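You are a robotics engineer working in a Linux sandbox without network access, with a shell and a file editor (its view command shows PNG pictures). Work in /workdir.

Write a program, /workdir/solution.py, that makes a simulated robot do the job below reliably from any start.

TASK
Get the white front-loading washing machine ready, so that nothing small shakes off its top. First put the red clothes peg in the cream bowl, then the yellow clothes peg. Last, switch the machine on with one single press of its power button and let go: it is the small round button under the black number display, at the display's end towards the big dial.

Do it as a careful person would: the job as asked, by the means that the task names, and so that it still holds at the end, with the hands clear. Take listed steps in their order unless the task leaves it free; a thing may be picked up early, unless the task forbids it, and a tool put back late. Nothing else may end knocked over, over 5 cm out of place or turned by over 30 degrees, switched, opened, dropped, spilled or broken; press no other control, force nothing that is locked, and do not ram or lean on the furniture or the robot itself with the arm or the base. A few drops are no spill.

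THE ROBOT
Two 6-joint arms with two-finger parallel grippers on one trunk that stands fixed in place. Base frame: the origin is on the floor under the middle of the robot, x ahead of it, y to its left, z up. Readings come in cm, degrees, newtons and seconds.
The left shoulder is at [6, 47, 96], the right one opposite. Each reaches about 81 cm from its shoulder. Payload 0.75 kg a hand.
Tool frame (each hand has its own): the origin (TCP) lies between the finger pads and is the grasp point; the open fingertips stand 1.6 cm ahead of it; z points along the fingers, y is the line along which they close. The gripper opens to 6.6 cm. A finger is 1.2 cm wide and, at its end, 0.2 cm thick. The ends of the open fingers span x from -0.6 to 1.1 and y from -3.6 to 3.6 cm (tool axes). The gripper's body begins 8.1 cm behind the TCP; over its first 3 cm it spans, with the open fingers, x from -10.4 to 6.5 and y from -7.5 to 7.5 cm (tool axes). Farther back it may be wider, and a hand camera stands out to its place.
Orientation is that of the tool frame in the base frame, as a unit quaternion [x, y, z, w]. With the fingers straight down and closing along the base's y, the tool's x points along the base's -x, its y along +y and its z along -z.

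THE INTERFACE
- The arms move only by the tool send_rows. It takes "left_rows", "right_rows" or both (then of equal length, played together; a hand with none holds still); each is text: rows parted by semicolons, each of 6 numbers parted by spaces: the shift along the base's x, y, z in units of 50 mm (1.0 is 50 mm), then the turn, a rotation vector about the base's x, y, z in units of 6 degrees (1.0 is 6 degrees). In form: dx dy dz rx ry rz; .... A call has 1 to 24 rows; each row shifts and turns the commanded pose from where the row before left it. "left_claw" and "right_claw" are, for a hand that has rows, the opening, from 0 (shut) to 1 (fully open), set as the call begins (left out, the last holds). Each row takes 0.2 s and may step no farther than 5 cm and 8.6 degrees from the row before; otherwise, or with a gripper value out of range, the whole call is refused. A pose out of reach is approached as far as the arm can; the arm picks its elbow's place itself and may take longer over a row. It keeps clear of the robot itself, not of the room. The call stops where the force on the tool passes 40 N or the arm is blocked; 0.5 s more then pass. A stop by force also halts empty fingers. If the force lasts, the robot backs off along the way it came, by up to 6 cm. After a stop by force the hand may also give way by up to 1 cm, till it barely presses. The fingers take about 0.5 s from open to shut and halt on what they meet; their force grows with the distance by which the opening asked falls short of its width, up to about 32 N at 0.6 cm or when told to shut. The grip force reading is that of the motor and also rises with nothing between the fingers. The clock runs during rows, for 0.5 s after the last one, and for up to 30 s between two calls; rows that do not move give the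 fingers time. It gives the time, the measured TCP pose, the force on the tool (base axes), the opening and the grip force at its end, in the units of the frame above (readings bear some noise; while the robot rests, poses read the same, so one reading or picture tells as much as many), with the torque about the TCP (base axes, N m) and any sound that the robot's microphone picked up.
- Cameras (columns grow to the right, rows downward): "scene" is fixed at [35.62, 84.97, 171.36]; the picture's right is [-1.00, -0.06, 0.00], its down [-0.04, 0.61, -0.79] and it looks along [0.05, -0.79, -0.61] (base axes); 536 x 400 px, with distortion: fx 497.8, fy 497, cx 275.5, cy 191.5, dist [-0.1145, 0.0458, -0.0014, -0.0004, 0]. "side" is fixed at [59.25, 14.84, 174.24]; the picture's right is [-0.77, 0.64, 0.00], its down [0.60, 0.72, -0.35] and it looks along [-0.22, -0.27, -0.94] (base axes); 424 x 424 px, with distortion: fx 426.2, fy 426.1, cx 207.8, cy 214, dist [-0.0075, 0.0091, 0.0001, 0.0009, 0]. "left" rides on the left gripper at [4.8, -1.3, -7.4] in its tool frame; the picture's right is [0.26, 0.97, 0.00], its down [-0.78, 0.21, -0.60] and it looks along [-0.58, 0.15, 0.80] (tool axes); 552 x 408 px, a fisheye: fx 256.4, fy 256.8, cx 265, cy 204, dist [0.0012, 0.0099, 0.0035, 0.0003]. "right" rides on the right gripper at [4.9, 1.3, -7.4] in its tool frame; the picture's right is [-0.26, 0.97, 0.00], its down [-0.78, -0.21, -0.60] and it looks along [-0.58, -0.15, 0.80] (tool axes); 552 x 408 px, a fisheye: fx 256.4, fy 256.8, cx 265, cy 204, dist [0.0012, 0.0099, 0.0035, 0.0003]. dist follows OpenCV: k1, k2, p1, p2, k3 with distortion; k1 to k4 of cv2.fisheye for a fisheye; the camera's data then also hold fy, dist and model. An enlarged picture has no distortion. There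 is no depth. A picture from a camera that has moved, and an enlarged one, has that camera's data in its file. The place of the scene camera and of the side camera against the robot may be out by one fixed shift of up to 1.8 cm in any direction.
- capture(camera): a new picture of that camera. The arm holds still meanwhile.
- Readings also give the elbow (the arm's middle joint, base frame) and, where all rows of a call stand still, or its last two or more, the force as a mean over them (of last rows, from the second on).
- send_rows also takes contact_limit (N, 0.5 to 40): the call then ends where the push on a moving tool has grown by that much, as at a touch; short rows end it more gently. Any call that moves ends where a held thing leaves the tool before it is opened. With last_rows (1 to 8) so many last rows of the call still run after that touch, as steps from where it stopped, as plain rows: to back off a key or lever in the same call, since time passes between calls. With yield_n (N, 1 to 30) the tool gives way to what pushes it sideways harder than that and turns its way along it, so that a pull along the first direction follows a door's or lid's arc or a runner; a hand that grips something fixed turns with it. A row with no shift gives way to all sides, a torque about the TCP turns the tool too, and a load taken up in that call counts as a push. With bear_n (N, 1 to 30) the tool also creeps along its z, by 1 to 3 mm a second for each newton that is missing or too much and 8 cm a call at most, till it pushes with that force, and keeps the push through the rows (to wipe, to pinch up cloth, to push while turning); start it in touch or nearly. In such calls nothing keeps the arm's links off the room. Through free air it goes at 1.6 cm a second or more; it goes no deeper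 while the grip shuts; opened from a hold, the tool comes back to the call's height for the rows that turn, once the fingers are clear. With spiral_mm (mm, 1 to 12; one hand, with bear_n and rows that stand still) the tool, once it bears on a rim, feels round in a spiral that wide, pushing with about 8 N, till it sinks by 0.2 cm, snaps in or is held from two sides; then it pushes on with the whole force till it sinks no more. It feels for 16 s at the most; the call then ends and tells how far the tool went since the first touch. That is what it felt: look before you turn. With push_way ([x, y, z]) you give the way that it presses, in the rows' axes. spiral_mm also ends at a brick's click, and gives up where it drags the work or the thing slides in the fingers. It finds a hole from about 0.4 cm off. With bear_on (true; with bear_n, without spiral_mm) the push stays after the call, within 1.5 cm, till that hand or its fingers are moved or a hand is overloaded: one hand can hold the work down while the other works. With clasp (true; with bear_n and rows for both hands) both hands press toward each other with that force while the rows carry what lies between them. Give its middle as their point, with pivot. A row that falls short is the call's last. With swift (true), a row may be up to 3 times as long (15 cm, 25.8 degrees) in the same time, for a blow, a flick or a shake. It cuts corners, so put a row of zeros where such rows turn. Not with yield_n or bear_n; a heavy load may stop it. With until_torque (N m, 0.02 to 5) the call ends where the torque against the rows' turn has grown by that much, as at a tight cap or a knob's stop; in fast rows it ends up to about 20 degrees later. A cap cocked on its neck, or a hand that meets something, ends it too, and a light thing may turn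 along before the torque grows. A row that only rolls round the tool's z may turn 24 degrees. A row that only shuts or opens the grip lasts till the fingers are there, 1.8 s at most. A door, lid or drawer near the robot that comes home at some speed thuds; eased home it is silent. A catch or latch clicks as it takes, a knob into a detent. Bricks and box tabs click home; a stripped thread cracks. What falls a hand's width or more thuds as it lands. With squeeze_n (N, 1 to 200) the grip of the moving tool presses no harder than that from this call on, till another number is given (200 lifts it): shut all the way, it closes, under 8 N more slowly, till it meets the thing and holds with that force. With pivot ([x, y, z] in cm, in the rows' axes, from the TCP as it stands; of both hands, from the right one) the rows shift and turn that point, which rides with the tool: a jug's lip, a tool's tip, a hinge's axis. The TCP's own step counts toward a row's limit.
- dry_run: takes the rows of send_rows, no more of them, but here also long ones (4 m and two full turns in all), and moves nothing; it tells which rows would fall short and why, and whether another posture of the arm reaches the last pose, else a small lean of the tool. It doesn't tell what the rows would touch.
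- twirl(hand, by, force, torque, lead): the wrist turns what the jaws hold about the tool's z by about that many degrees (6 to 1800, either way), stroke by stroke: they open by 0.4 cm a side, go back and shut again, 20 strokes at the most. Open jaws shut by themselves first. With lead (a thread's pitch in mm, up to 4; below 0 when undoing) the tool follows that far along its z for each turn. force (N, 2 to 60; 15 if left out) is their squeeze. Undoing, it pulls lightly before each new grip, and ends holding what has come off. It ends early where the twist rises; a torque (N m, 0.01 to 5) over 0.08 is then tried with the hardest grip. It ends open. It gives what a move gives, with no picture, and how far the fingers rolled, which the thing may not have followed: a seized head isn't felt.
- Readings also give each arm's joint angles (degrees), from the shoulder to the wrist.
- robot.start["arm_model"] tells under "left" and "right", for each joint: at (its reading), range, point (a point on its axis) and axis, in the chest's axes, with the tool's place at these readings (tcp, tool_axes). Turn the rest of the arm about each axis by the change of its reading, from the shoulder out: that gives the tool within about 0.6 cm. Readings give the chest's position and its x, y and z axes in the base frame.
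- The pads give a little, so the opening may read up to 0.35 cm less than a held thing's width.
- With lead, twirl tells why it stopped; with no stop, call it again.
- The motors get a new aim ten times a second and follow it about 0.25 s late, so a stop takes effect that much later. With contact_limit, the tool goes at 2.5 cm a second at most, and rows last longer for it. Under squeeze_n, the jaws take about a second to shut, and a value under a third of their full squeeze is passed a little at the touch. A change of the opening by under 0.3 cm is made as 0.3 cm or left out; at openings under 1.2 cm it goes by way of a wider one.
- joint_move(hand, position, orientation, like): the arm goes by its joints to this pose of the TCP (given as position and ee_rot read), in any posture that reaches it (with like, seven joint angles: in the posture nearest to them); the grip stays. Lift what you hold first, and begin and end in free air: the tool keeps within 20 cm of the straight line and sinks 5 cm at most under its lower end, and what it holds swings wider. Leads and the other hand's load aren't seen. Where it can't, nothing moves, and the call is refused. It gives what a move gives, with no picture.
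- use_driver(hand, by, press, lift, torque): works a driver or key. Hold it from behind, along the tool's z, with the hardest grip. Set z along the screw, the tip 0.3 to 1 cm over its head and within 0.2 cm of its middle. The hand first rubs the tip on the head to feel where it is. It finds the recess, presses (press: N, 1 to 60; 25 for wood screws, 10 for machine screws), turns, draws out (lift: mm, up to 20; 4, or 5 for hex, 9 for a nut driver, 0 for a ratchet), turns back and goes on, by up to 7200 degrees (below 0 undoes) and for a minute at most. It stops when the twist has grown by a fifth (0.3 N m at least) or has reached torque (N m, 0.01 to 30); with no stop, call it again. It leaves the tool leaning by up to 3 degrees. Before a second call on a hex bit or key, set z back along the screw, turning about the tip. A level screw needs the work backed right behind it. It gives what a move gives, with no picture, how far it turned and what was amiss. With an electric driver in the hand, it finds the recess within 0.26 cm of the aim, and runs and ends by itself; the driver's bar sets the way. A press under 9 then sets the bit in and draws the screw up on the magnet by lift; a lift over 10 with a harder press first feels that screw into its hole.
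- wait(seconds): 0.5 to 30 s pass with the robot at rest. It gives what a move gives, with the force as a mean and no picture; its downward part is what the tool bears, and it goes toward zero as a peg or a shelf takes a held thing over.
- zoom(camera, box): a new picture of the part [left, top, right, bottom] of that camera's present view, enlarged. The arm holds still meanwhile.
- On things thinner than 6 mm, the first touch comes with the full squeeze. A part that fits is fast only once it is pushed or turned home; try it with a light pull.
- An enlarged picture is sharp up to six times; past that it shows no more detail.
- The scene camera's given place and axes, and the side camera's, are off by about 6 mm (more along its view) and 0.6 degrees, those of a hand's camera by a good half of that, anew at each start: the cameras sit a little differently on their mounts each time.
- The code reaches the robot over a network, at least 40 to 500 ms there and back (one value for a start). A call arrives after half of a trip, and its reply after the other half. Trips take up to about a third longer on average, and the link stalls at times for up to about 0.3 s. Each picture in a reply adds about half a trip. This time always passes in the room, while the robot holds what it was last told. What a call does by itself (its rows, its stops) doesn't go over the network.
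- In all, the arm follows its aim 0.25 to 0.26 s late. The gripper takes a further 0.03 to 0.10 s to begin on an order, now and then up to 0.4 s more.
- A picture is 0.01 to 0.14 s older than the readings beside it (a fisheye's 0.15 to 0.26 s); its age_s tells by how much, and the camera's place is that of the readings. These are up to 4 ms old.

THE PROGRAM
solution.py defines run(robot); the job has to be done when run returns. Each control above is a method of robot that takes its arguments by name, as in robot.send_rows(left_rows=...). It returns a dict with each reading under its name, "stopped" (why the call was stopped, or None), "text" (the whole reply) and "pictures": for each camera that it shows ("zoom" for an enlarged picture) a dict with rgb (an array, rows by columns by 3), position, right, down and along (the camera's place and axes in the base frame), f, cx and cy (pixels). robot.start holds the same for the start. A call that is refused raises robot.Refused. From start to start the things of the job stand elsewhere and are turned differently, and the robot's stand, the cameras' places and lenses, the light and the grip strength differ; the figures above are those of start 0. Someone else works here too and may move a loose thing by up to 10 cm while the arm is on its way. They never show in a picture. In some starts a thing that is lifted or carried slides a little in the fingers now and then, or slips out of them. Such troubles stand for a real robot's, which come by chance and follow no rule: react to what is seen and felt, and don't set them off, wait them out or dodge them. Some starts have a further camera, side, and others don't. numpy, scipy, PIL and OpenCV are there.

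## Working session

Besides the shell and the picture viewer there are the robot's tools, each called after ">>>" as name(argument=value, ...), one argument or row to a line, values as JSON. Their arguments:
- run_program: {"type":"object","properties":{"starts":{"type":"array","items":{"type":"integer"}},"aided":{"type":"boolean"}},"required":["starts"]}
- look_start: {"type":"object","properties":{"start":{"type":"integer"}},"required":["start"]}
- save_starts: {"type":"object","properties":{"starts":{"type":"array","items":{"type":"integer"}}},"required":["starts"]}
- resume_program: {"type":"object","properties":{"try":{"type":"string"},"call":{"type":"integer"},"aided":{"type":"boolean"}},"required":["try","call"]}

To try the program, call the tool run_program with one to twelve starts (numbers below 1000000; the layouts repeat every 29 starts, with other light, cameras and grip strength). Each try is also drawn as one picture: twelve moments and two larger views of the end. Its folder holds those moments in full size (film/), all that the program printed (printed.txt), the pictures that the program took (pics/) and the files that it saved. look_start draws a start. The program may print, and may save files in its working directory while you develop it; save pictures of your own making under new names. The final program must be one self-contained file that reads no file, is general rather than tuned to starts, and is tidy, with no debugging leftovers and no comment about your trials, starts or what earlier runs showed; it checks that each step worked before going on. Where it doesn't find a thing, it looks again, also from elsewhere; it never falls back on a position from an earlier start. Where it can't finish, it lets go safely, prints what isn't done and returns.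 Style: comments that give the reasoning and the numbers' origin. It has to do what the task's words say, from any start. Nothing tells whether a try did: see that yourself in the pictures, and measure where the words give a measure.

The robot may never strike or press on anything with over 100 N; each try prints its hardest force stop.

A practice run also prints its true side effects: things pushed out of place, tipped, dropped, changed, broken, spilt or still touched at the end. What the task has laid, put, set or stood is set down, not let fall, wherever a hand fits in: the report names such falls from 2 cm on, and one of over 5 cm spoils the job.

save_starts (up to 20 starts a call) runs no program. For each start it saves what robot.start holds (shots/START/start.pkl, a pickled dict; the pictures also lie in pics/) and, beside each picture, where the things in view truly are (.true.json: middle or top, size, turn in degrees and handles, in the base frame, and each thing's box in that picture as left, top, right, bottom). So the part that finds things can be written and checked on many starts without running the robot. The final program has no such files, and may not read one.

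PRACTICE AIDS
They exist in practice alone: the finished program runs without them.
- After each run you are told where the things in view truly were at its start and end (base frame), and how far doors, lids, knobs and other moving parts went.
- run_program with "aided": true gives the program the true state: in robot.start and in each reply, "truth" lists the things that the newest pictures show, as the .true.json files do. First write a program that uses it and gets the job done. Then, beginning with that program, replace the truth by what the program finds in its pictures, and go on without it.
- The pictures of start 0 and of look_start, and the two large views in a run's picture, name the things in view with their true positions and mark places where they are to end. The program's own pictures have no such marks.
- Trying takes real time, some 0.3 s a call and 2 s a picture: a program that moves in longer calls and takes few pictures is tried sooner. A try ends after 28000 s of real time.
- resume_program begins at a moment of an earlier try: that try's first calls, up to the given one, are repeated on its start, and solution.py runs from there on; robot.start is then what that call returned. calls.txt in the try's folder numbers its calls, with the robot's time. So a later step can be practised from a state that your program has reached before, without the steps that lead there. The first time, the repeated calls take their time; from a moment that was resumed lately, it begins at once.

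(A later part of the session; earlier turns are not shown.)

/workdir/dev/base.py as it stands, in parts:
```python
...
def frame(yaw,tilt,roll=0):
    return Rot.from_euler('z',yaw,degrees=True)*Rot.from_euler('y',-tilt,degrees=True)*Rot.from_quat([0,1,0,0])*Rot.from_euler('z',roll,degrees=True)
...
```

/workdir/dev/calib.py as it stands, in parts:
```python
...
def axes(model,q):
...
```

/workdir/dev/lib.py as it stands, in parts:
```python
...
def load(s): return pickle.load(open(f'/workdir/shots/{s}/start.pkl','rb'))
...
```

View /tmp/a.png

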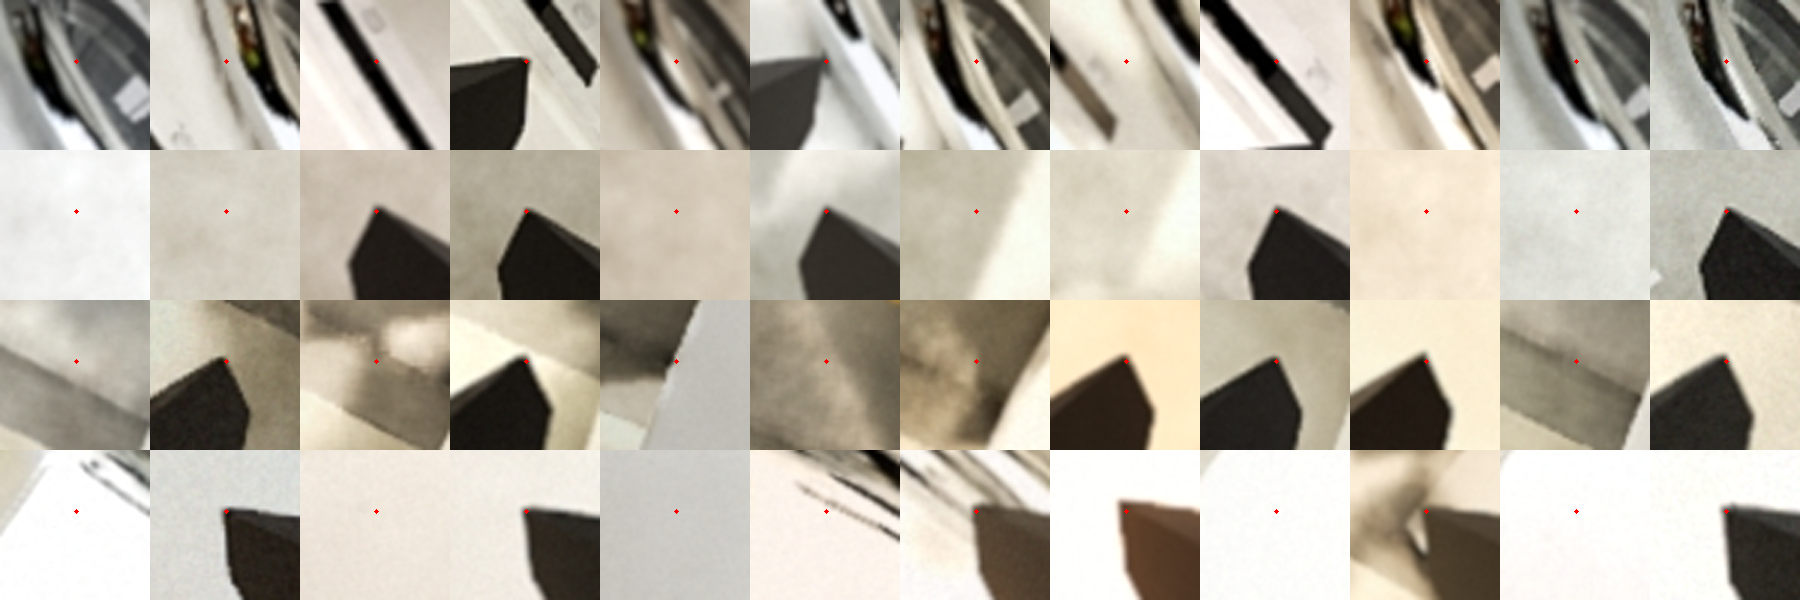

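View /tmp/b.png

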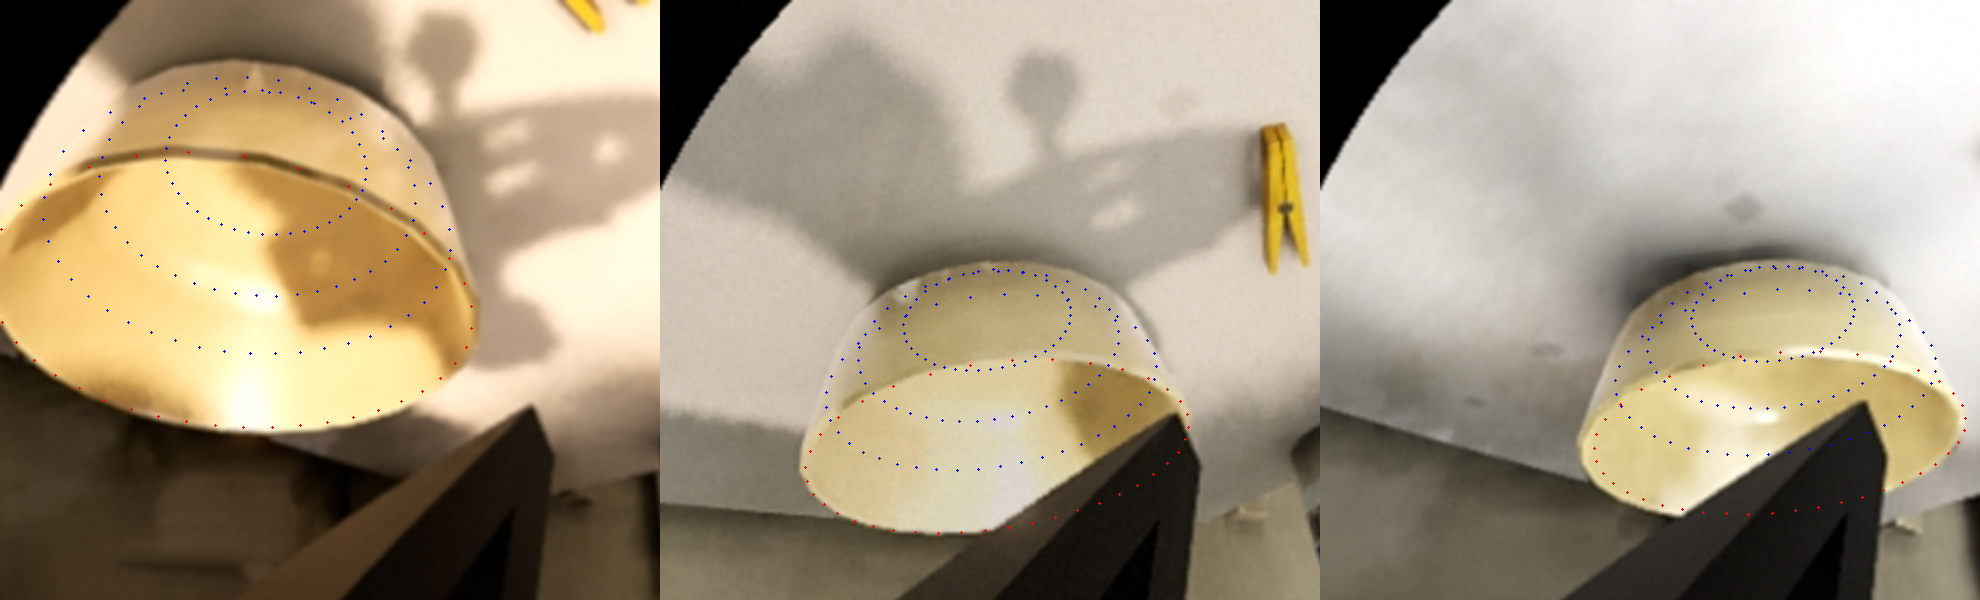

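```bash
cd /workdir/dev
mkdir -p src; cat > src/20_view.py <<'E'
# ---------------------------------------------------------------- geometry

def unit(vector):
    return vector / np.linalg.norm(vector, axis=-1, keepdims=True)


def turn(rotation_vector):
    """Matrix of a rotation vector given in degrees."""
    return cv2.Rodrigues(np.radians(np.asarray(rotation_vector, float)))[0]


def level(heading):
    """Level unit vector(s) at a heading in degrees."""
    angle = np.radians(heading)
    return np.stack([np.cos(angle), np.sin(angle), np.zeros_like(angle)], axis=-1)


def heading_of(vector):
    return np.degrees(np.arctan2(vector[1], vector[0]))


def flat(vector):
    return vector * [1, 1, 0]


def wrap(angle, period=360):
    return (angle + period / 2) % period - period / 2


def tool_axes(heading, tilt, lean=0):
    """Fingers down, then tilted forward towards the heading and leant sideways.
    The hand camera is on the near side and looks along the heading."""
    down = np.diag([-1.0, 1.0, -1.0])
    return turn([0, 0, heading]) @ turn([lean, 0, 0]) @ turn([0, -tilt, 0]) @ down


def trace(corners, spacing):
    """Points along a line of corners, about `spacing` apart."""
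    corners = np.asarray(corners, float)
    return np.vstack([np.linspace(a, b, 2 + int(np.linalg.norm(b - a) / spacing))
                      for a, b in zip(corners, corners[1:])])


def grid(spans, step):
    """All shifts within the spans (one for each of x, y, z), `step` apart."""
    ticks = [step * np.arange(-round(span / step), round(span / step) + 1) for span in spans]
    return np.stack(np.meshgrid(*ticks, indexing="ij"), axis=-1).reshape(-1, 3)


def finger_points(gap, side, spacing=1.0):
    """Points on the edges of one finger (side is -1 or 1), in the tool frame."""
    inner = [(x, side * (gap / 2 + y), z) for x, z, y, _ in FINGER]
    outer = [(x, side * (gap / 2 + y), z) for x, z, _, y in FINGER]
    return np.vstack([trace(inner, spacing), trace(outer, spacing)])


class View:
    """A picture with its lens and the place of its camera."""

    def __init__(self, picture):
        self.rgb = picture["rgb"]
        self.position = np.array(picture["position"], float)
        self.axes = Rotation.from_matrix(np.column_stack(
            [picture["right"], picture["down"], picture["along"]])).as_matrix()
        self.focal = np.array([picture["f"], picture.get("fy", picture["f"])])
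        self.centre = np.array([picture["cx"], picture["cy"]])
        self.fisheye = picture.get("model") == "fisheye"
        self.dist = np.array(picture.get("dist", np.zeros(5)), float)
        self.clear = np.ones(self.rgb.shape[:2], np.uint8)  # 0 where the world is hidden

    def _stretch(self, radius):
        """The lens's radial distortion; its tangential part stays under a pixel."""
        terms = self.dist if self.fisheye else self.dist[[0, 1, 4]]
        return 1 + sum(k * radius ** (2 * n + 2) for n, k in enumerate(terms))

    def project(self, points):
        local = (points - self.position) @ self.axes
        aside = np.linalg.norm(local[..., :2], axis=-1, keepdims=True) + 1e-9
        angle = np.minimum(np.arctan2(aside, local[..., 2:]), 1.45)
        radius = angle if self.fisheye else np.tan(angle)
        stretch = self._stretch(np.minimum(radius, 1.5))
        return local[..., :2] / aside * radius * stretch * self.focal + self.centre

    def rays(self, pixels):
        """Unit rays through pixels, in the base frame."""
        plane = (np.asarray(pixels, float) - self.centre) / self.focal
        seen = np.linalg.norm(plane, axis=-1, keepdims=True) + 1e-9
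        radius = seen
        for _ in range(6):
            radius = seen / self._stretch(radius)
        angle = radius if self.fisheye else np.arctan(radius)
        local = np.concatenate([plane / seen * np.sin(angle), np.cos(angle)], axis=-1)
        return local @ self.axes.T

    def on_level(self, pixels, height):
        """Where the pixels' rays meet a level; far away if they point above it."""
        rays = self.rays(pixels)
        return self.position + rays * (height - self.position[2]) / np.minimum(rays[..., 2:], -0.02)

    def sample(self, image, pixels):
        """Values of a one-channel image at pixels; NaN outside it or where it is hidden."""
        image = np.where(self.clear > 0, image, np.nan).astype(np.float32)
        return ndimage.map_coordinates(image, [pixels[..., 1], pixels[..., 0]], order=1, cval=np.nan)

    def grey(self, blur=0.8):
        return cv2.GaussianBlur(self.rgb.astype(np.float32).mean(axis=2), (0, 0), blur)


def image_normals(pixels):
    """Unit normals of an outline given as a row of pixels (next to last axis)."""
    tangent = np.gradient(pixels, axis=-2)
    return unit(tangent[..., ::-1] * [1, -1] + 1e-9)
E
cat > fing.py <<'E'
import sys,numpy as np,cv2
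from scipy import ndimage
from scipy.spatial.transform import Rotation
from scipy.optimize import minimize
from lib import load,Image
exec(open('src/20_view.py').read())
def outline(m,gap,side):
    g=gap/2
    pts=[(m[0],side*(g+m[1]),-1.0),(m[2],side*(g+m[3]),1.6),(m[4],side*g,1.6),(m[5],side*(g+m[6]),-1.0)]
    return [np.linspace(pts[i],pts[i+1],n+2)[1:-1] for i,n in ((0,12),(1,8),(2,10))]
def score(v,R,T,gap,m,shifts,w,img):
    tot=0;n=0
    for side in(-1,1):
        for e in outline(m,gap,side):
            px=v.project(T+(e[None]-shifts[:,None])@R.T);nm=image_normals(px)*side
            d=v.sample(img,px+w*nm)-v.sample(img,px-w*nm);tot=tot+np.nan_to_num(np.clip(d,-1,1.5)).sum(1);n+=len(e)
    return tot/n
D=[]
for s in range(40):
    d=load(s)
    for h in('left','right'):
        v=View(d['pictures'][h]);D.append((v,Rotation.from_quat(d[h+'_ee_rot']).as_matrix(),np.array(d[h+'_position']),d[h+'_finger_gap'],np.log(v.grey(1)+20),np.log(v.grey(2.5)+20)))
m=np.array([1.5,1.25,.8,.1,-.35,-1.4,.15])
for it in range(3):
    sh=[];sc=[]
    for v,R,T,gap,i1,i2 in D:
        best=np.zeros(3) if it==0 else prev[len(sh)]
        for span,step,w,img in ((1.2,.2,4,i2),(.24,.06,1.5,i1))[(it>0):]:
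            g=best+grid([span]*3,step);q=score(v,R,T,gap,m,g,w,img);best=g[q.argmax()]
        sh.append(best);sc.append(q.max())
    prev=sh=np.array(sh);print('shift L',np.median(sh[::2],0),sh[::2].std(0).round(2),'R',np.median(sh[1::2],0),sh[1::2].std(0).round(2),'score',np.round(np.percentile(sc,[0,10,50]),2))
    r=minimize(lambda m:-sum(score(v,R,T,gap,m,b[None],1.5,i1)[0] for (v,R,T,gap,i1,i2),b in list(zip(D,sh))[:24]),m,method='Powell',options=dict(maxfev=150,xtol=.01,direc=np.eye(7)*.05));m=r.x;print(m.round(2),r.fun/24)
tiles=[]
for k in list(np.argsort(sc)[:4])+[0,1,2,3]:
    v,R,T,gap,i1,i2=D[k];im=cv2.resize(v.rgb,None,fx=2,fy=2,interpolation=cv2.INTER_CUBIC)
    for side in(-1,1):
        for q in (v.project(T+(np.vstack(outline(m,gap,side))-sh[k])@R.T)+.5)*2-.5: cv2.circle(im,tuple(q.round().astype(int).tolist()),1,(255,0,0),-1)
    tiles.append(im[200:560,280:800])
Image.fromarray(np.vstack([np.hstack(tiles[:4]),np.hstack(tiles[4:])])).save('/tmp/a.png')
E
time python3 fing.py
```

```text
shift L [-1.    0.53 -0.26] [0.63 1.04 0.9 ] R [-0.99  0.44 -0.97] [0.62 1.11 1.1 ] score [0.05 0.05 0.07]
[ 1.55  1.19  0.73  0.18  0.41 -1.41  0.08] -0.10753865
shift L [-0.94  0.51 -0.38] [0.6  1.05 0.9 ] R [-0.91  0.53 -0.84] [0.63 1.15 1.02] score [0.02 0.04 0.08]
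[ 1.59  1.15  0.72  0.18  0.42 -1.42  0.08] -0.12924829
shift L [-0.88  0.4  -0.38] [0.62 1.07 0.93] R [-0.87  0.47 -0.72] [0.63 1.14 0.98] score [0.01 0.04 0.08]
[ 1.61  1.11  0.7   0.17  0.44 -1.43  0.1 ] -0.1330254
real	0m34.208s
user	0m33.923s
sys	0m0.328s
```

View /tmp/a.png

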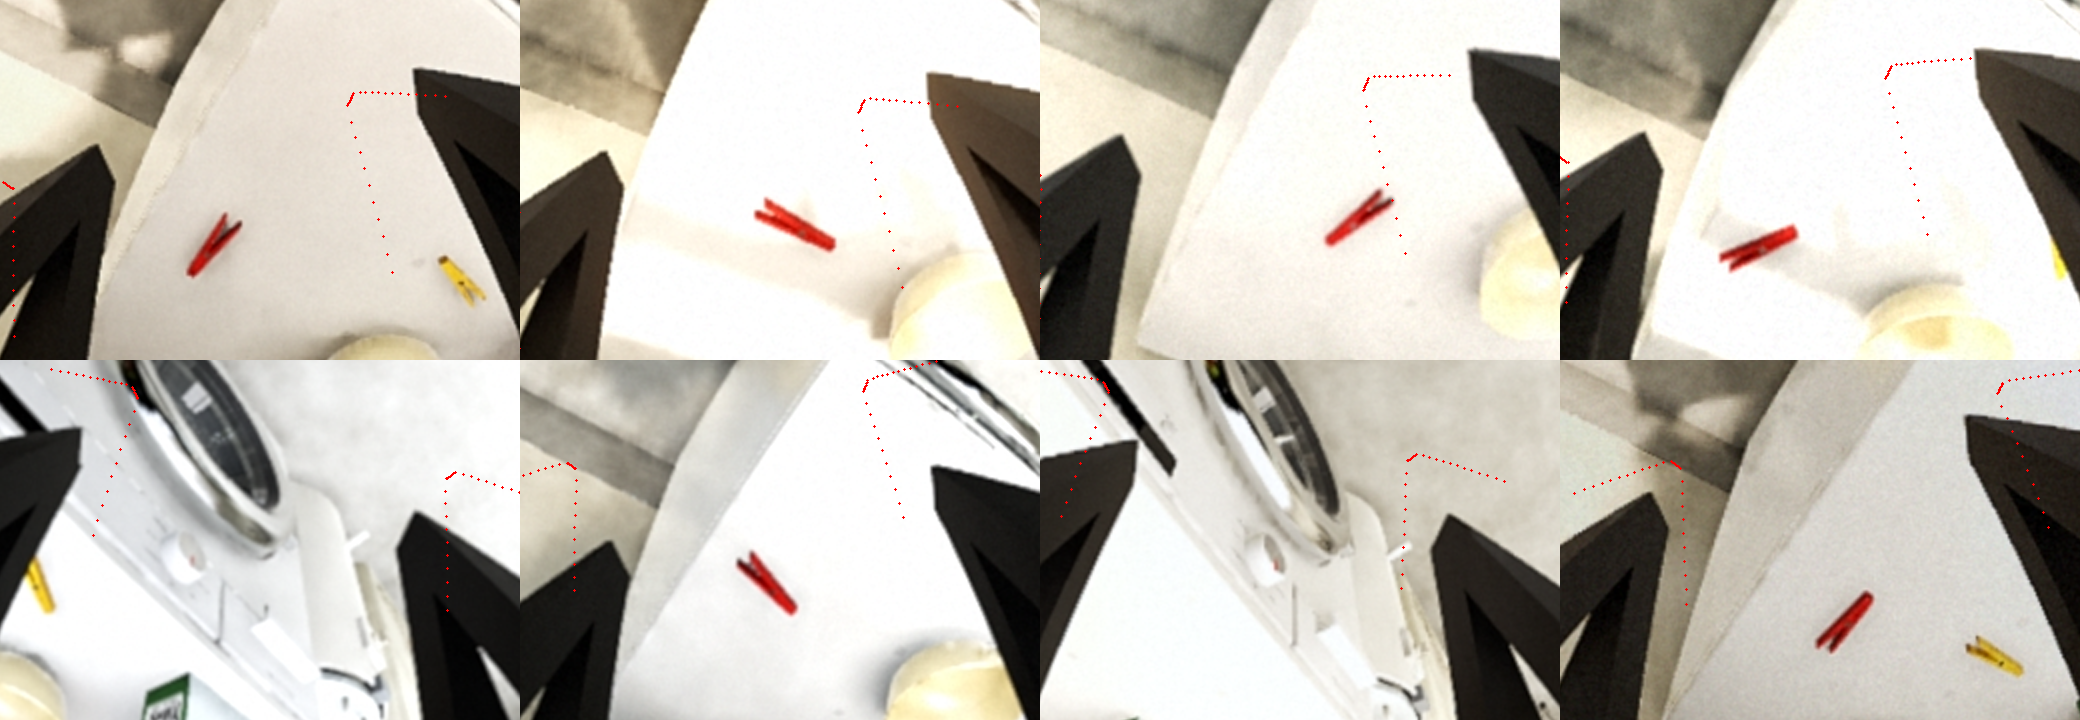

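```bash
cd /workdir; ls; ls dev dev/src runs; cat dev/lib.py; cat dev/base.py
```

```text
dev
pics
runs
shots
solution.py
start0
summ.py
dev:
base.py
bowl0.py
calib.py
err0.py
fing.py
geo.py
grip.py
lib.py
mont.py
panel0.py
pegshape.py
reach.py
src
tips0.py

dev/src:
20_view.py

runs:
003_start0
004_start0
005_start4
006_start11
006_start15
006_start5
006_start7
import json,glob,pickle,numpy as np,cv2
from PIL import Image
def load(s): return pickle.load(open(f'/workdir/shots/{s}/start.pkl','rb'))
def truth(s):
    th={}
    for f in glob.glob(f'/workdir/shots/{s}/pics/*.true.json'):
        for t in json.load(open(f))['things']:
            th[(t['name'],tuple(t['centre']))]=t
    return list(th.values())
def Rc(p): return np.array([p['right'],p['down'],p['along']],float).T
def proj(p,P):
    P=np.atleast_2d(np.asarray(P,float)); c=(P-np.asarray(p['position']))@Rc(p)
    fy=p.get('fy',p['f']); d=p.get('dist'); m=p.get('model')
    if m=='fisheye':
        r=np.hypot(c[:,0],c[:,1])+1e-12; t=np.arctan2(r,c[:,2]); td=t*(1+d[0]*t**2+d[1]*t**4+d[2]*t**6+d[3]*t**8)
        x,y=c[:,0]/r*td,c[:,1]/r*td
    else:
        x,y=c[:,0]/c[:,2],c[:,1]/c[:,2]
        if d is not None:
            r2=x*x+y*y;k=1+d[0]*r2+d[1]*r2**2+d[4]*r2**3
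            x,y=x*k+2*d[2]*x*y+d[3]*(r2+2*x*x),y*k+d[2]*(r2+2*y*y)+2*d[3]*x*y
    return np.c_[x*p['f']+p['cx'],y*fy+p['cy']]
def rays(p,uv):
    uv=np.atleast_2d(np.asarray(uv,float)); fy=p.get('fy',p['f']); d=p.get('dist'); m=p.get('model')
    x=(uv[:,0]-p['cx'])/p['f']; y=(uv[:,1]-p['cy'])/fy
    if m=='fisheye':
        td=np.hypot(x,y)+1e-12;t=td.copy()
        for _ in range(10): t=td/(1+d[0]*t**2+d[1]*t**4+d[2]*t**6+d[3]*t**8)
        c=np.c_[x/td*np.sin(t),y/td*np.sin(t),np.cos(t)]
    else:
        x0,y0=x.copy(),y.copy()
        if d is not None:
          for _ in range(10):
            r2=x*x+y*y;k=1+d[0]*r2+d[1]*r2**2+d[4]*r2**3
            x,y=(x0-2*d[2]*x*y-d[3]*(r2+2*x*x))/k,(y0-d[2]*(r2+2*y*y)-2*d[3]*x*y)/k
        c=np.c_[x,y,np.ones_like(x)];c/=np.linalg.norm(c,axis=1)[:,None]
    return c@Rc(p).T
def onz(p,uv,z):
    r=rays(p,uv);o=np.asarray(p['position']);return o+r*((z-o[2])/r[:,2])[:,None]
U=np.array([1,-1,0])/2**.5; V=np.array([1,1,0])/2**.5; Z=np.array([0,0,1.])
def button(s):
    for t in truth(s):
        if 'dial' in t['name']: return np.array(t['centre'])+[-10.35,-11.55,-1.6]
def M(s,u,v,z): return button(s)*[1,1,0]+u*U+v*V+z*Z
def loadpic(path):
    p=json.load(open(path[:-4]+'.json')); p['rgb']=np.array(Image.open(path).convert('RGB')); return p
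import numpy as np, pickle, sys
from scipy.spatial.transform import Rotation as Rot
sys.path.insert(0,'/workdir/dev')
def frame(yaw,tilt,roll=0):
    return Rot.from_euler('z',yaw,degrees=True)*Rot.from_euler('y',-tilt,degrees=True)*Rot.from_quat([0,1,0,0])*Rot.from_euler('z',roll,degrees=True)
class Bot:
    def __init__(s,robot):
        s.robot=robot; st=robot.start; s.last=st
        s.cmd={h:[np.array(st[h+'_position']),Rot.from_quat(st[h+'_ee_rot'])] for h in('left','right')}
    def show(s,h,r,tag=''):
        p=np.array(r[h+'_position']);R=Rot.from_quat(r[h+'_ee_rot']);cmd=s.cmd
        print(tag,h[0],'t',r['time'],'pos',p,'err',np.round(p-cmd[h][0],2),np.round((R*cmd[h][1].inv()).as_rotvec(degrees=True),1),'F',r[h+'_force'],'gap',r[h+'_finger_gap'],r[h+'_gripper_force'],r['stopped'],r[h+'_joint angles'])
    def move(s,h,p=None,R=None,step=2.5,quiet=False,**k):
        cmd=s.cmd
        if p is None:p=cmd[h][0]
        if R is None:R=cmd[h][1]
        d=np.array(p)-cmd[h][0];w=(R*cmd[h][1].inv()).as_rotvec(degrees=True)
        n=int(min(24,max(1,np.ceil(np.linalg.norm(d)/step),np.ceil(np.linalg.norm(w)/6))))
        row=' '.join('%.5f'%x for x in np.r_[d/5/n,w/6/n])
        r=s.robot.send_rows(**{h+'_rows':';'.join([row]*n)},**k)
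        cmd[h]=[np.array(p,float),R];s.last=r
        if not quiet:s.show(h,r)
        return r
def px(p,P):
    c=np.array([p['right'],p['down'],p['along']])@(np.array(P)-p['position'])
    return np.array([c[0]/c[2]*p['f']+p['cx'],c[1]/c[2]*p['f']+p['cy']])
```

```bash
cd /workdir; cat dev/src/20_view.py; cat dev/fing.py; cat dev/calib.py; cat dev/mont.py
```

```text
# ---------------------------------------------------------------- geometry

def unit(vector):
    return vector / np.linalg.norm(vector, axis=-1, keepdims=True)


def turn(rotation_vector):
    """Matrix of a rotation vector given in degrees."""
    return cv2.Rodrigues(np.radians(np.asarray(rotation_vector, float)))[0]


def level(heading):
    """Level unit vector(s) at a heading in degrees."""
    angle = np.radians(heading)
    return np.stack([np.cos(angle), np.sin(angle), np.zeros_like(angle)], axis=-1)


def heading_of(vector):
    return np.degrees(np.arctan2(vector[1], vector[0]))


def flat(vector):
    return vector * [1, 1, 0]


def wrap(angle, period=360):
    return (angle + period / 2) % period - period / 2


def tool_axes(heading, tilt, lean=0):
    """Fingers down, then tilted forward towards the heading and leant sideways.
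    The hand camera is on the near side and looks along the heading."""
    down = np.diag([-1.0, 1.0, -1.0])
    return turn([0, 0, heading]) @ turn([lean, 0, 0]) @ turn([0, -tilt, 0]) @ down


def trace(corners, spacing):
    """Points along a line of corners, about `spacing` apart."""
    corners = np.asarray(corners, float)
    return np.vstack([np.linspace(a, b, 2 + int(np.linalg.norm(b - a) / spacing))
                      for a, b in zip(corners, corners[1:])])


def grid(spans, step):
    """All shifts within the spans (one for each of x, y, z), `step` apart."""
    ticks = [step * np.arange(-round(span / step), round(span / step) + 1) for span in spans]
    return np.stack(np.meshgrid(*ticks, indexing="ij"), axis=-1).reshape(-1, 3)


def finger_points(gap, side, spacing=1.0):
    """Points on the edges of one finger (side is -1 or 1), in the tool frame."""
    inner = [(x, side * (gap / 2 + y), z) for x, z, y, _ in FINGER]
    outer = [(x, side * (gap / 2 + y), z) for x, z, _, y in FINGER]
    return np.vstack([trace(inner, spacing), trace(outer, spacing)])


class View:
    """A picture with its lens and the place of its camera."""

    def __init__(self, picture):
        self.rgb = picture["rgb"]
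        self.position = np.array(picture["position"], float)
        self.axes = Rotation.from_matrix(np.column_stack(
            [picture["right"], picture["down"], picture["along"]])).as_matrix()
        self.focal = np.array([picture["f"], picture.get("fy", picture["f"])])
        self.centre = np.array([picture["cx"], picture["cy"]])
        self.fisheye = picture.get("model") == "fisheye"
        self.dist = np.array(picture.get("dist", np.zeros(5)), float)
        self.clear = np.ones(self.rgb.shape[:2], np.uint8)  # 0 where the world is hidden

    def _stretch(self, radius):
        """The lens's radial distortion; its tangential part stays under a pixel."""
        terms = self.dist if self.fisheye else self.dist[[0, 1, 4]]
        return 1 + sum(k * radius ** (2 * n + 2) for n, k in enumerate(terms))

    def project(self, points):
        local = (points - self.position) @ self.axes
        aside = np.linalg.norm(local[..., :2], axis=-1, keepdims=True) + 1e-9
        angle = np.minimum(np.arctan2(aside, local[..., 2:]), 1.45)
        radius = angle if self.fisheye else np.tan(angle)
        stretch = self._stretch(np.minimum(radius, 1.5))
        return local[..., :2] / aside * radius * stretch * self.focal + self.centre

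    def rays(self, pixels):
        """Unit rays through pixels, in the base frame."""
        plane = (np.asarray(pixels, float) - self.centre) / self.focal
        seen = np.linalg.norm(plane, axis=-1, keepdims=True) + 1e-9
        radius = seen
        for _ in range(6):
            radius = seen / self._stretch(radius)
        angle = radius if self.fisheye else np.arctan(radius)
        local = np.concatenate([plane / seen * np.sin(angle), np.cos(angle)], axis=-1)
        return local @ self.axes.T

    def on_level(self, pixels, height):
        """Where the pixels' rays meet a level; far away if they point above it."""
        rays = self.rays(pixels)
        return self.position + rays * (height - self.position[2]) / np.minimum(rays[..., 2:], -0.02)

    def sample(self, image, pixels):
        """Values of a one-channel image at pixels; NaN outside it or where it is hidden."""
        image = np.where(self.clear > 0, image, np.nan).astype(np.float32)
        return ndimage.map_coordinates(image, [pixels[..., 1], pixels[..., 0]], order=1, cval=np.nan)

    def grey(self, blur=0.8):
        return cv2.GaussianBlur(self.rgb.astype(np.float32).mean(axis=2), (0, 0), blur)


def image_normals(pixels):
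    """Unit normals of an outline given as a row of pixels (next to last axis)."""
    tangent = np.gradient(pixels, axis=-2)
    return unit(tangent[..., ::-1] * [1, -1] + 1e-9)
import sys,numpy as np,cv2
from scipy import ndimage
from scipy.spatial.transform import Rotation
from scipy.optimize import minimize
from lib import load,Image
exec(open('src/20_view.py').read())
def outline(m,gap,side):
    g=gap/2
    pts=[(m[0],side*(g+m[1]),-1.0),(m[2],side*(g+m[3]),1.6),(m[4],side*g,1.6),(m[5],side*(g+m[6]),-1.0)]
    return [np.linspace(pts[i],pts[i+1],n+2)[1:-1] for i,n in ((0,12),(1,8),(2,10))]
def score(v,R,T,gap,m,shifts,w,img):
    tot=0;n=0
    for side in(-1,1):
        for e in outline(m,gap,side):
            px=v.project(T+(e[None]-shifts[:,None])@R.T);nm=image_normals(px)*side
            d=v.sample(img,px+w*nm)-v.sample(img,px-w*nm);tot=tot+np.nan_to_num(np.clip(d,-1,1.5)).sum(1);n+=len(e)
    return tot/n
D=[]
for s in range(40):
    d=load(s)
    for h in('left','right'):
        v=View(d['pictures'][h]);D.append((v,Rotation.from_quat(d[h+'_ee_rot']).as_matrix(),np.array(d[h+'_position']),d[h+'_finger_gap'],np.log(v.grey(1)+20),np.log(v.grey(2.5)+20)))
m=np.array([1.5,1.25,.8,.1,-.35,-1.4,.15])
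for it in range(3):
    sh=[];sc=[]
    for v,R,T,gap,i1,i2 in D:
        best=np.zeros(3) if it==0 else prev[len(sh)]
        for span,step,w,img in ((1.2,.2,4,i2),(.24,.06,1.5,i1))[(it>0):]:
            g=best+grid([span]*3,step);q=score(v,R,T,gap,m,g,w,img);best=g[q.argmax()]
        sh.append(best);sc.append(q.max())
    prev=sh=np.array(sh);print('shift L',np.median(sh[::2],0),sh[::2].std(0).round(2),'R',np.median(sh[1::2],0),sh[1::2].std(0).round(2),'score',np.round(np.percentile(sc,[0,10,50]),2))
    r=minimize(lambda m:-sum(score(v,R,T,gap,m,b[None],1.5,i1)[0] for (v,R,T,gap,i1,i2),b in list(zip(D,sh))[:24]),m,method='Powell',options=dict(maxfev=150,xtol=.01,direc=np.eye(7)*.05));m=r.x;print(m.round(2),r.fun/24)
tiles=[]
for k in list(np.argsort(sc)[:4])+[0,1,2,3]:
    v,R,T,gap,i1,i2=D[k];im=cv2.resize(v.rgb,None,fx=2,fy=2,interpolation=cv2.INTER_CUBIC)
    for side in(-1,1):
        for q in (v.project(T+(np.vstack(outline(m,gap,side))-sh[k])@R.T)+.5)*2-.5: cv2.circle(im,tuple(q.round().astype(int).tolist()),1,(255,0,0),-1)
    tiles.append(im[200:560,280:800])
Image.fromarray(np.vstack([np.hstack(tiles[:4]),np.hstack(tiles[4:])])).save('/tmp/a.png')
from lib import *
from scipy.spatial.transform import Rotation as Rot
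from scipy.optimize import least_squares
import sys
def axes(model,q):
    R=np.eye(3);t=np.zeros(3);out=[]
    for k in range(7):
        a=np.array(model['axis'][k],float);p=np.array(model['point'][k])+[0,0,96]
        if not a.any():continue
        out.append((R@a,R@p+t))
        Rk=Rot.from_rotvec(a/np.linalg.norm(a)*np.radians(q[k]-model['at'][k])).as_matrix()
        t=t+R@(p-Rk@p);R=R@Rk
    return out
def blobs(p,col):
    im=p['rgb'].astype(float);r,g,b=im.transpose(2,0,1);mx=im.max(2)+20
    s=(r-np.maximum(g,b))/mx if col=='red' else (np.minimum(r,g)-b)/mx*(r>0.9*g)
    m=(s>(0.35 if col=='red' else .42)).astype(np.uint8)
    m2=cv2.morphologyEx(m,cv2.MORPH_CLOSE,np.ones((5,5)))
    n,l,st,c=cv2.connectedComponentsWithStats(m2)
    dark=cv2.dilate((cv2.medianBlur(p['rgb'],5).max(2)<60).astype(np.uint8),np.ones((7,7)))
    for i in range(1,n):
        if st[i,4]<30:continue
        y,x=np.nonzero(l==i)
        if y.min()<2 or x.min()<2 or dark[y,x].mean()>.01:continue
        yield np.c_[x,y]
def truepegs(T):
    out=[]
    for t in T:
        if t['name']=='clothes peg':
            j=min([x for x in T if 'jaw' in x['name']],key=lambda x:np.linalg.norm(np.subtract(x['centre'],t['centre'])))
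            piv=np.array(j['pivot']);a=np.radians(t['yaw']);d=np.array([np.cos(a),np.sin(a),0])
            out.append((piv-0.5*d,d))
    return sorted(out,key=lambda x:x[0][1])
def observe(p,col,c0):
    for uv in blobs(p,col):
        P=onz(p,uv,85.5);c=P.mean(0)
        if np.linalg.norm(c-c0)>9:continue
        w,v=np.linalg.eigh(np.cov(P[:,:2].T));a=np.r_[v[:,1],0];s=(P-c)@a
        view=c-p['position'];sw=abs(view[:2]@a[:2]/view[2])*.5
        lo,hi=s.min()+sw,s.max()-sw
        if 5.3<hi-lo<10: return proj(p,[c+lo*a,c+hi*a])
def corrected(p,ax,dq,mount):
    R=Rc(p);t=np.array(p['position']);t=t+R@mount[:3];R=R@Rot.from_rotvec(np.radians(mount[3:])).as_matrix()
    for (a,o),d in reversed(list(zip(ax,dq))):
        Rk=Rot.from_rotvec(a*np.radians(d)).as_matrix();R=Rk@R;t=o+Rk@(t-o)
    q=dict(p);q['position']=t;q['right'],q['down'],q['along']=R.T;return q
if __name__=='__main__':
  for s in (7,5,11,15):
    st,log=pickle.load(open(f'../runs/006_start{s}/cal.pkl','rb'))
    pegs=truepegs(log[2]['truth']);obs=[]
    for k,l in enumerate(log[:-1]):
        ax=axes(st['arm_model']['right'],l['q'])
        for col,(c,d) in zip(('red','yellow'),pegs):
            uv=observe(l['pic'],col,c)
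            if uv is None:continue
            E=np.array([c-3.6*d,c+3.6*d]);pr=proj(l['pic'],E)
            if (pr[1]-pr[0])@(uv[1]-uv[0])<0:uv=uv[::-1]
            obs.append((k,col,l['pic'],ax,E,uv))
    def res(x):
        return np.concatenate([(proj(corrected(p,ax,x[:6],x[6:]),E)-uv).ravel() for k,c,p,ax,E,uv in obs]+[x[:6]/3*2,x[6:9]/.35*2,x[9:]/.35*2])
    r=least_squares(res,np.zeros(12),loss='soft_l1',f_scale=3)
    print(s,len(obs),'rms0',np.sqrt((res(np.zeros(12))**2).mean()).round(1),'rms',np.sqrt((r.fun[:-12]**2).mean()).round(1),np.round(r.x,2))
    print('   ',' '.join(f"{k}{c[0]}{np.round((onz(corrected(p,ax,r.x[:6],r.x[6:]),uv,85.5)-E).mean(0)[:2],1)}" for k,c,p,ax,E,uv in obs))
    print('  raw',' '.join(f"{k}{c[0]}{np.round((onz(p,uv,85.5)-E).mean(0)[:2],1)}" for k,c,p,ax,E,uv in obs))
import sys
from PIL import Image, ImageDraw
def mont(files,out='/tmp/a.png',cols=3,scale=1):
    ims=[Image.open(f).convert('RGB') for f in files]
    W=int(max(i.width for i in ims)*scale);H=int(max(i.height for i in ims)*scale)
    rows=(len(ims)+cols-1)//cols
    m=Image.new('RGB',(W*cols,H*rows))
    for k,(i,f) in enumerate(zip(ims,files)):
        i=i.resize((int(i.width*scale),int(i.height*scale)),Image.LANCZOS)
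        ImageDraw.Draw(i).text((4,4),'/'.join(f.split('/')[-3::2]),fill=(255,0,255))
        m.paste(i,((k%cols)*W,(k//cols)*H))
    m.save(out)
if __name__=='__main__':
    mont(sys.argv[3:],cols=int(sys.argv[1]),scale=float(sys.argv[2]))
```

```bash
cd /workdir/dev; sed -i 's/nm=image_normals(px)\*side/nm=-image_normals(px)*side/' fing.py; time python3 fing.py
```

```text
shift L [-0.07  0.06  0.41] [0.34 0.21 0.52] R [-0.07 -0.01  0.26] [0.26 0.21 0.41] score [0.38 0.45 0.54]
[ 1.38  1.34  0.9   0.06 -0.5  -1.21  0.16] -0.64915013
shift L [-0.07  0.06  0.41] [0.33 0.21 0.49] R [-0.13  0.    0.3 ] [0.26 0.2  0.4 ] score [0.44 0.53 0.64]
[ 1.38  1.32  0.9   0.02 -0.49 -1.2   0.17] -0.6706888
shift L [-0.07  0.06  0.38] [0.33 0.21 0.45] R [-0.14  0.    0.38] [0.27 0.19 0.39] score [0.46 0.54 0.67]
[ 1.38  1.32  0.93 -0.07 -0.48 -1.18  0.18] -0.6983965
real	0m38.826s
user	0m38.236s
sys	0m0.298s
```

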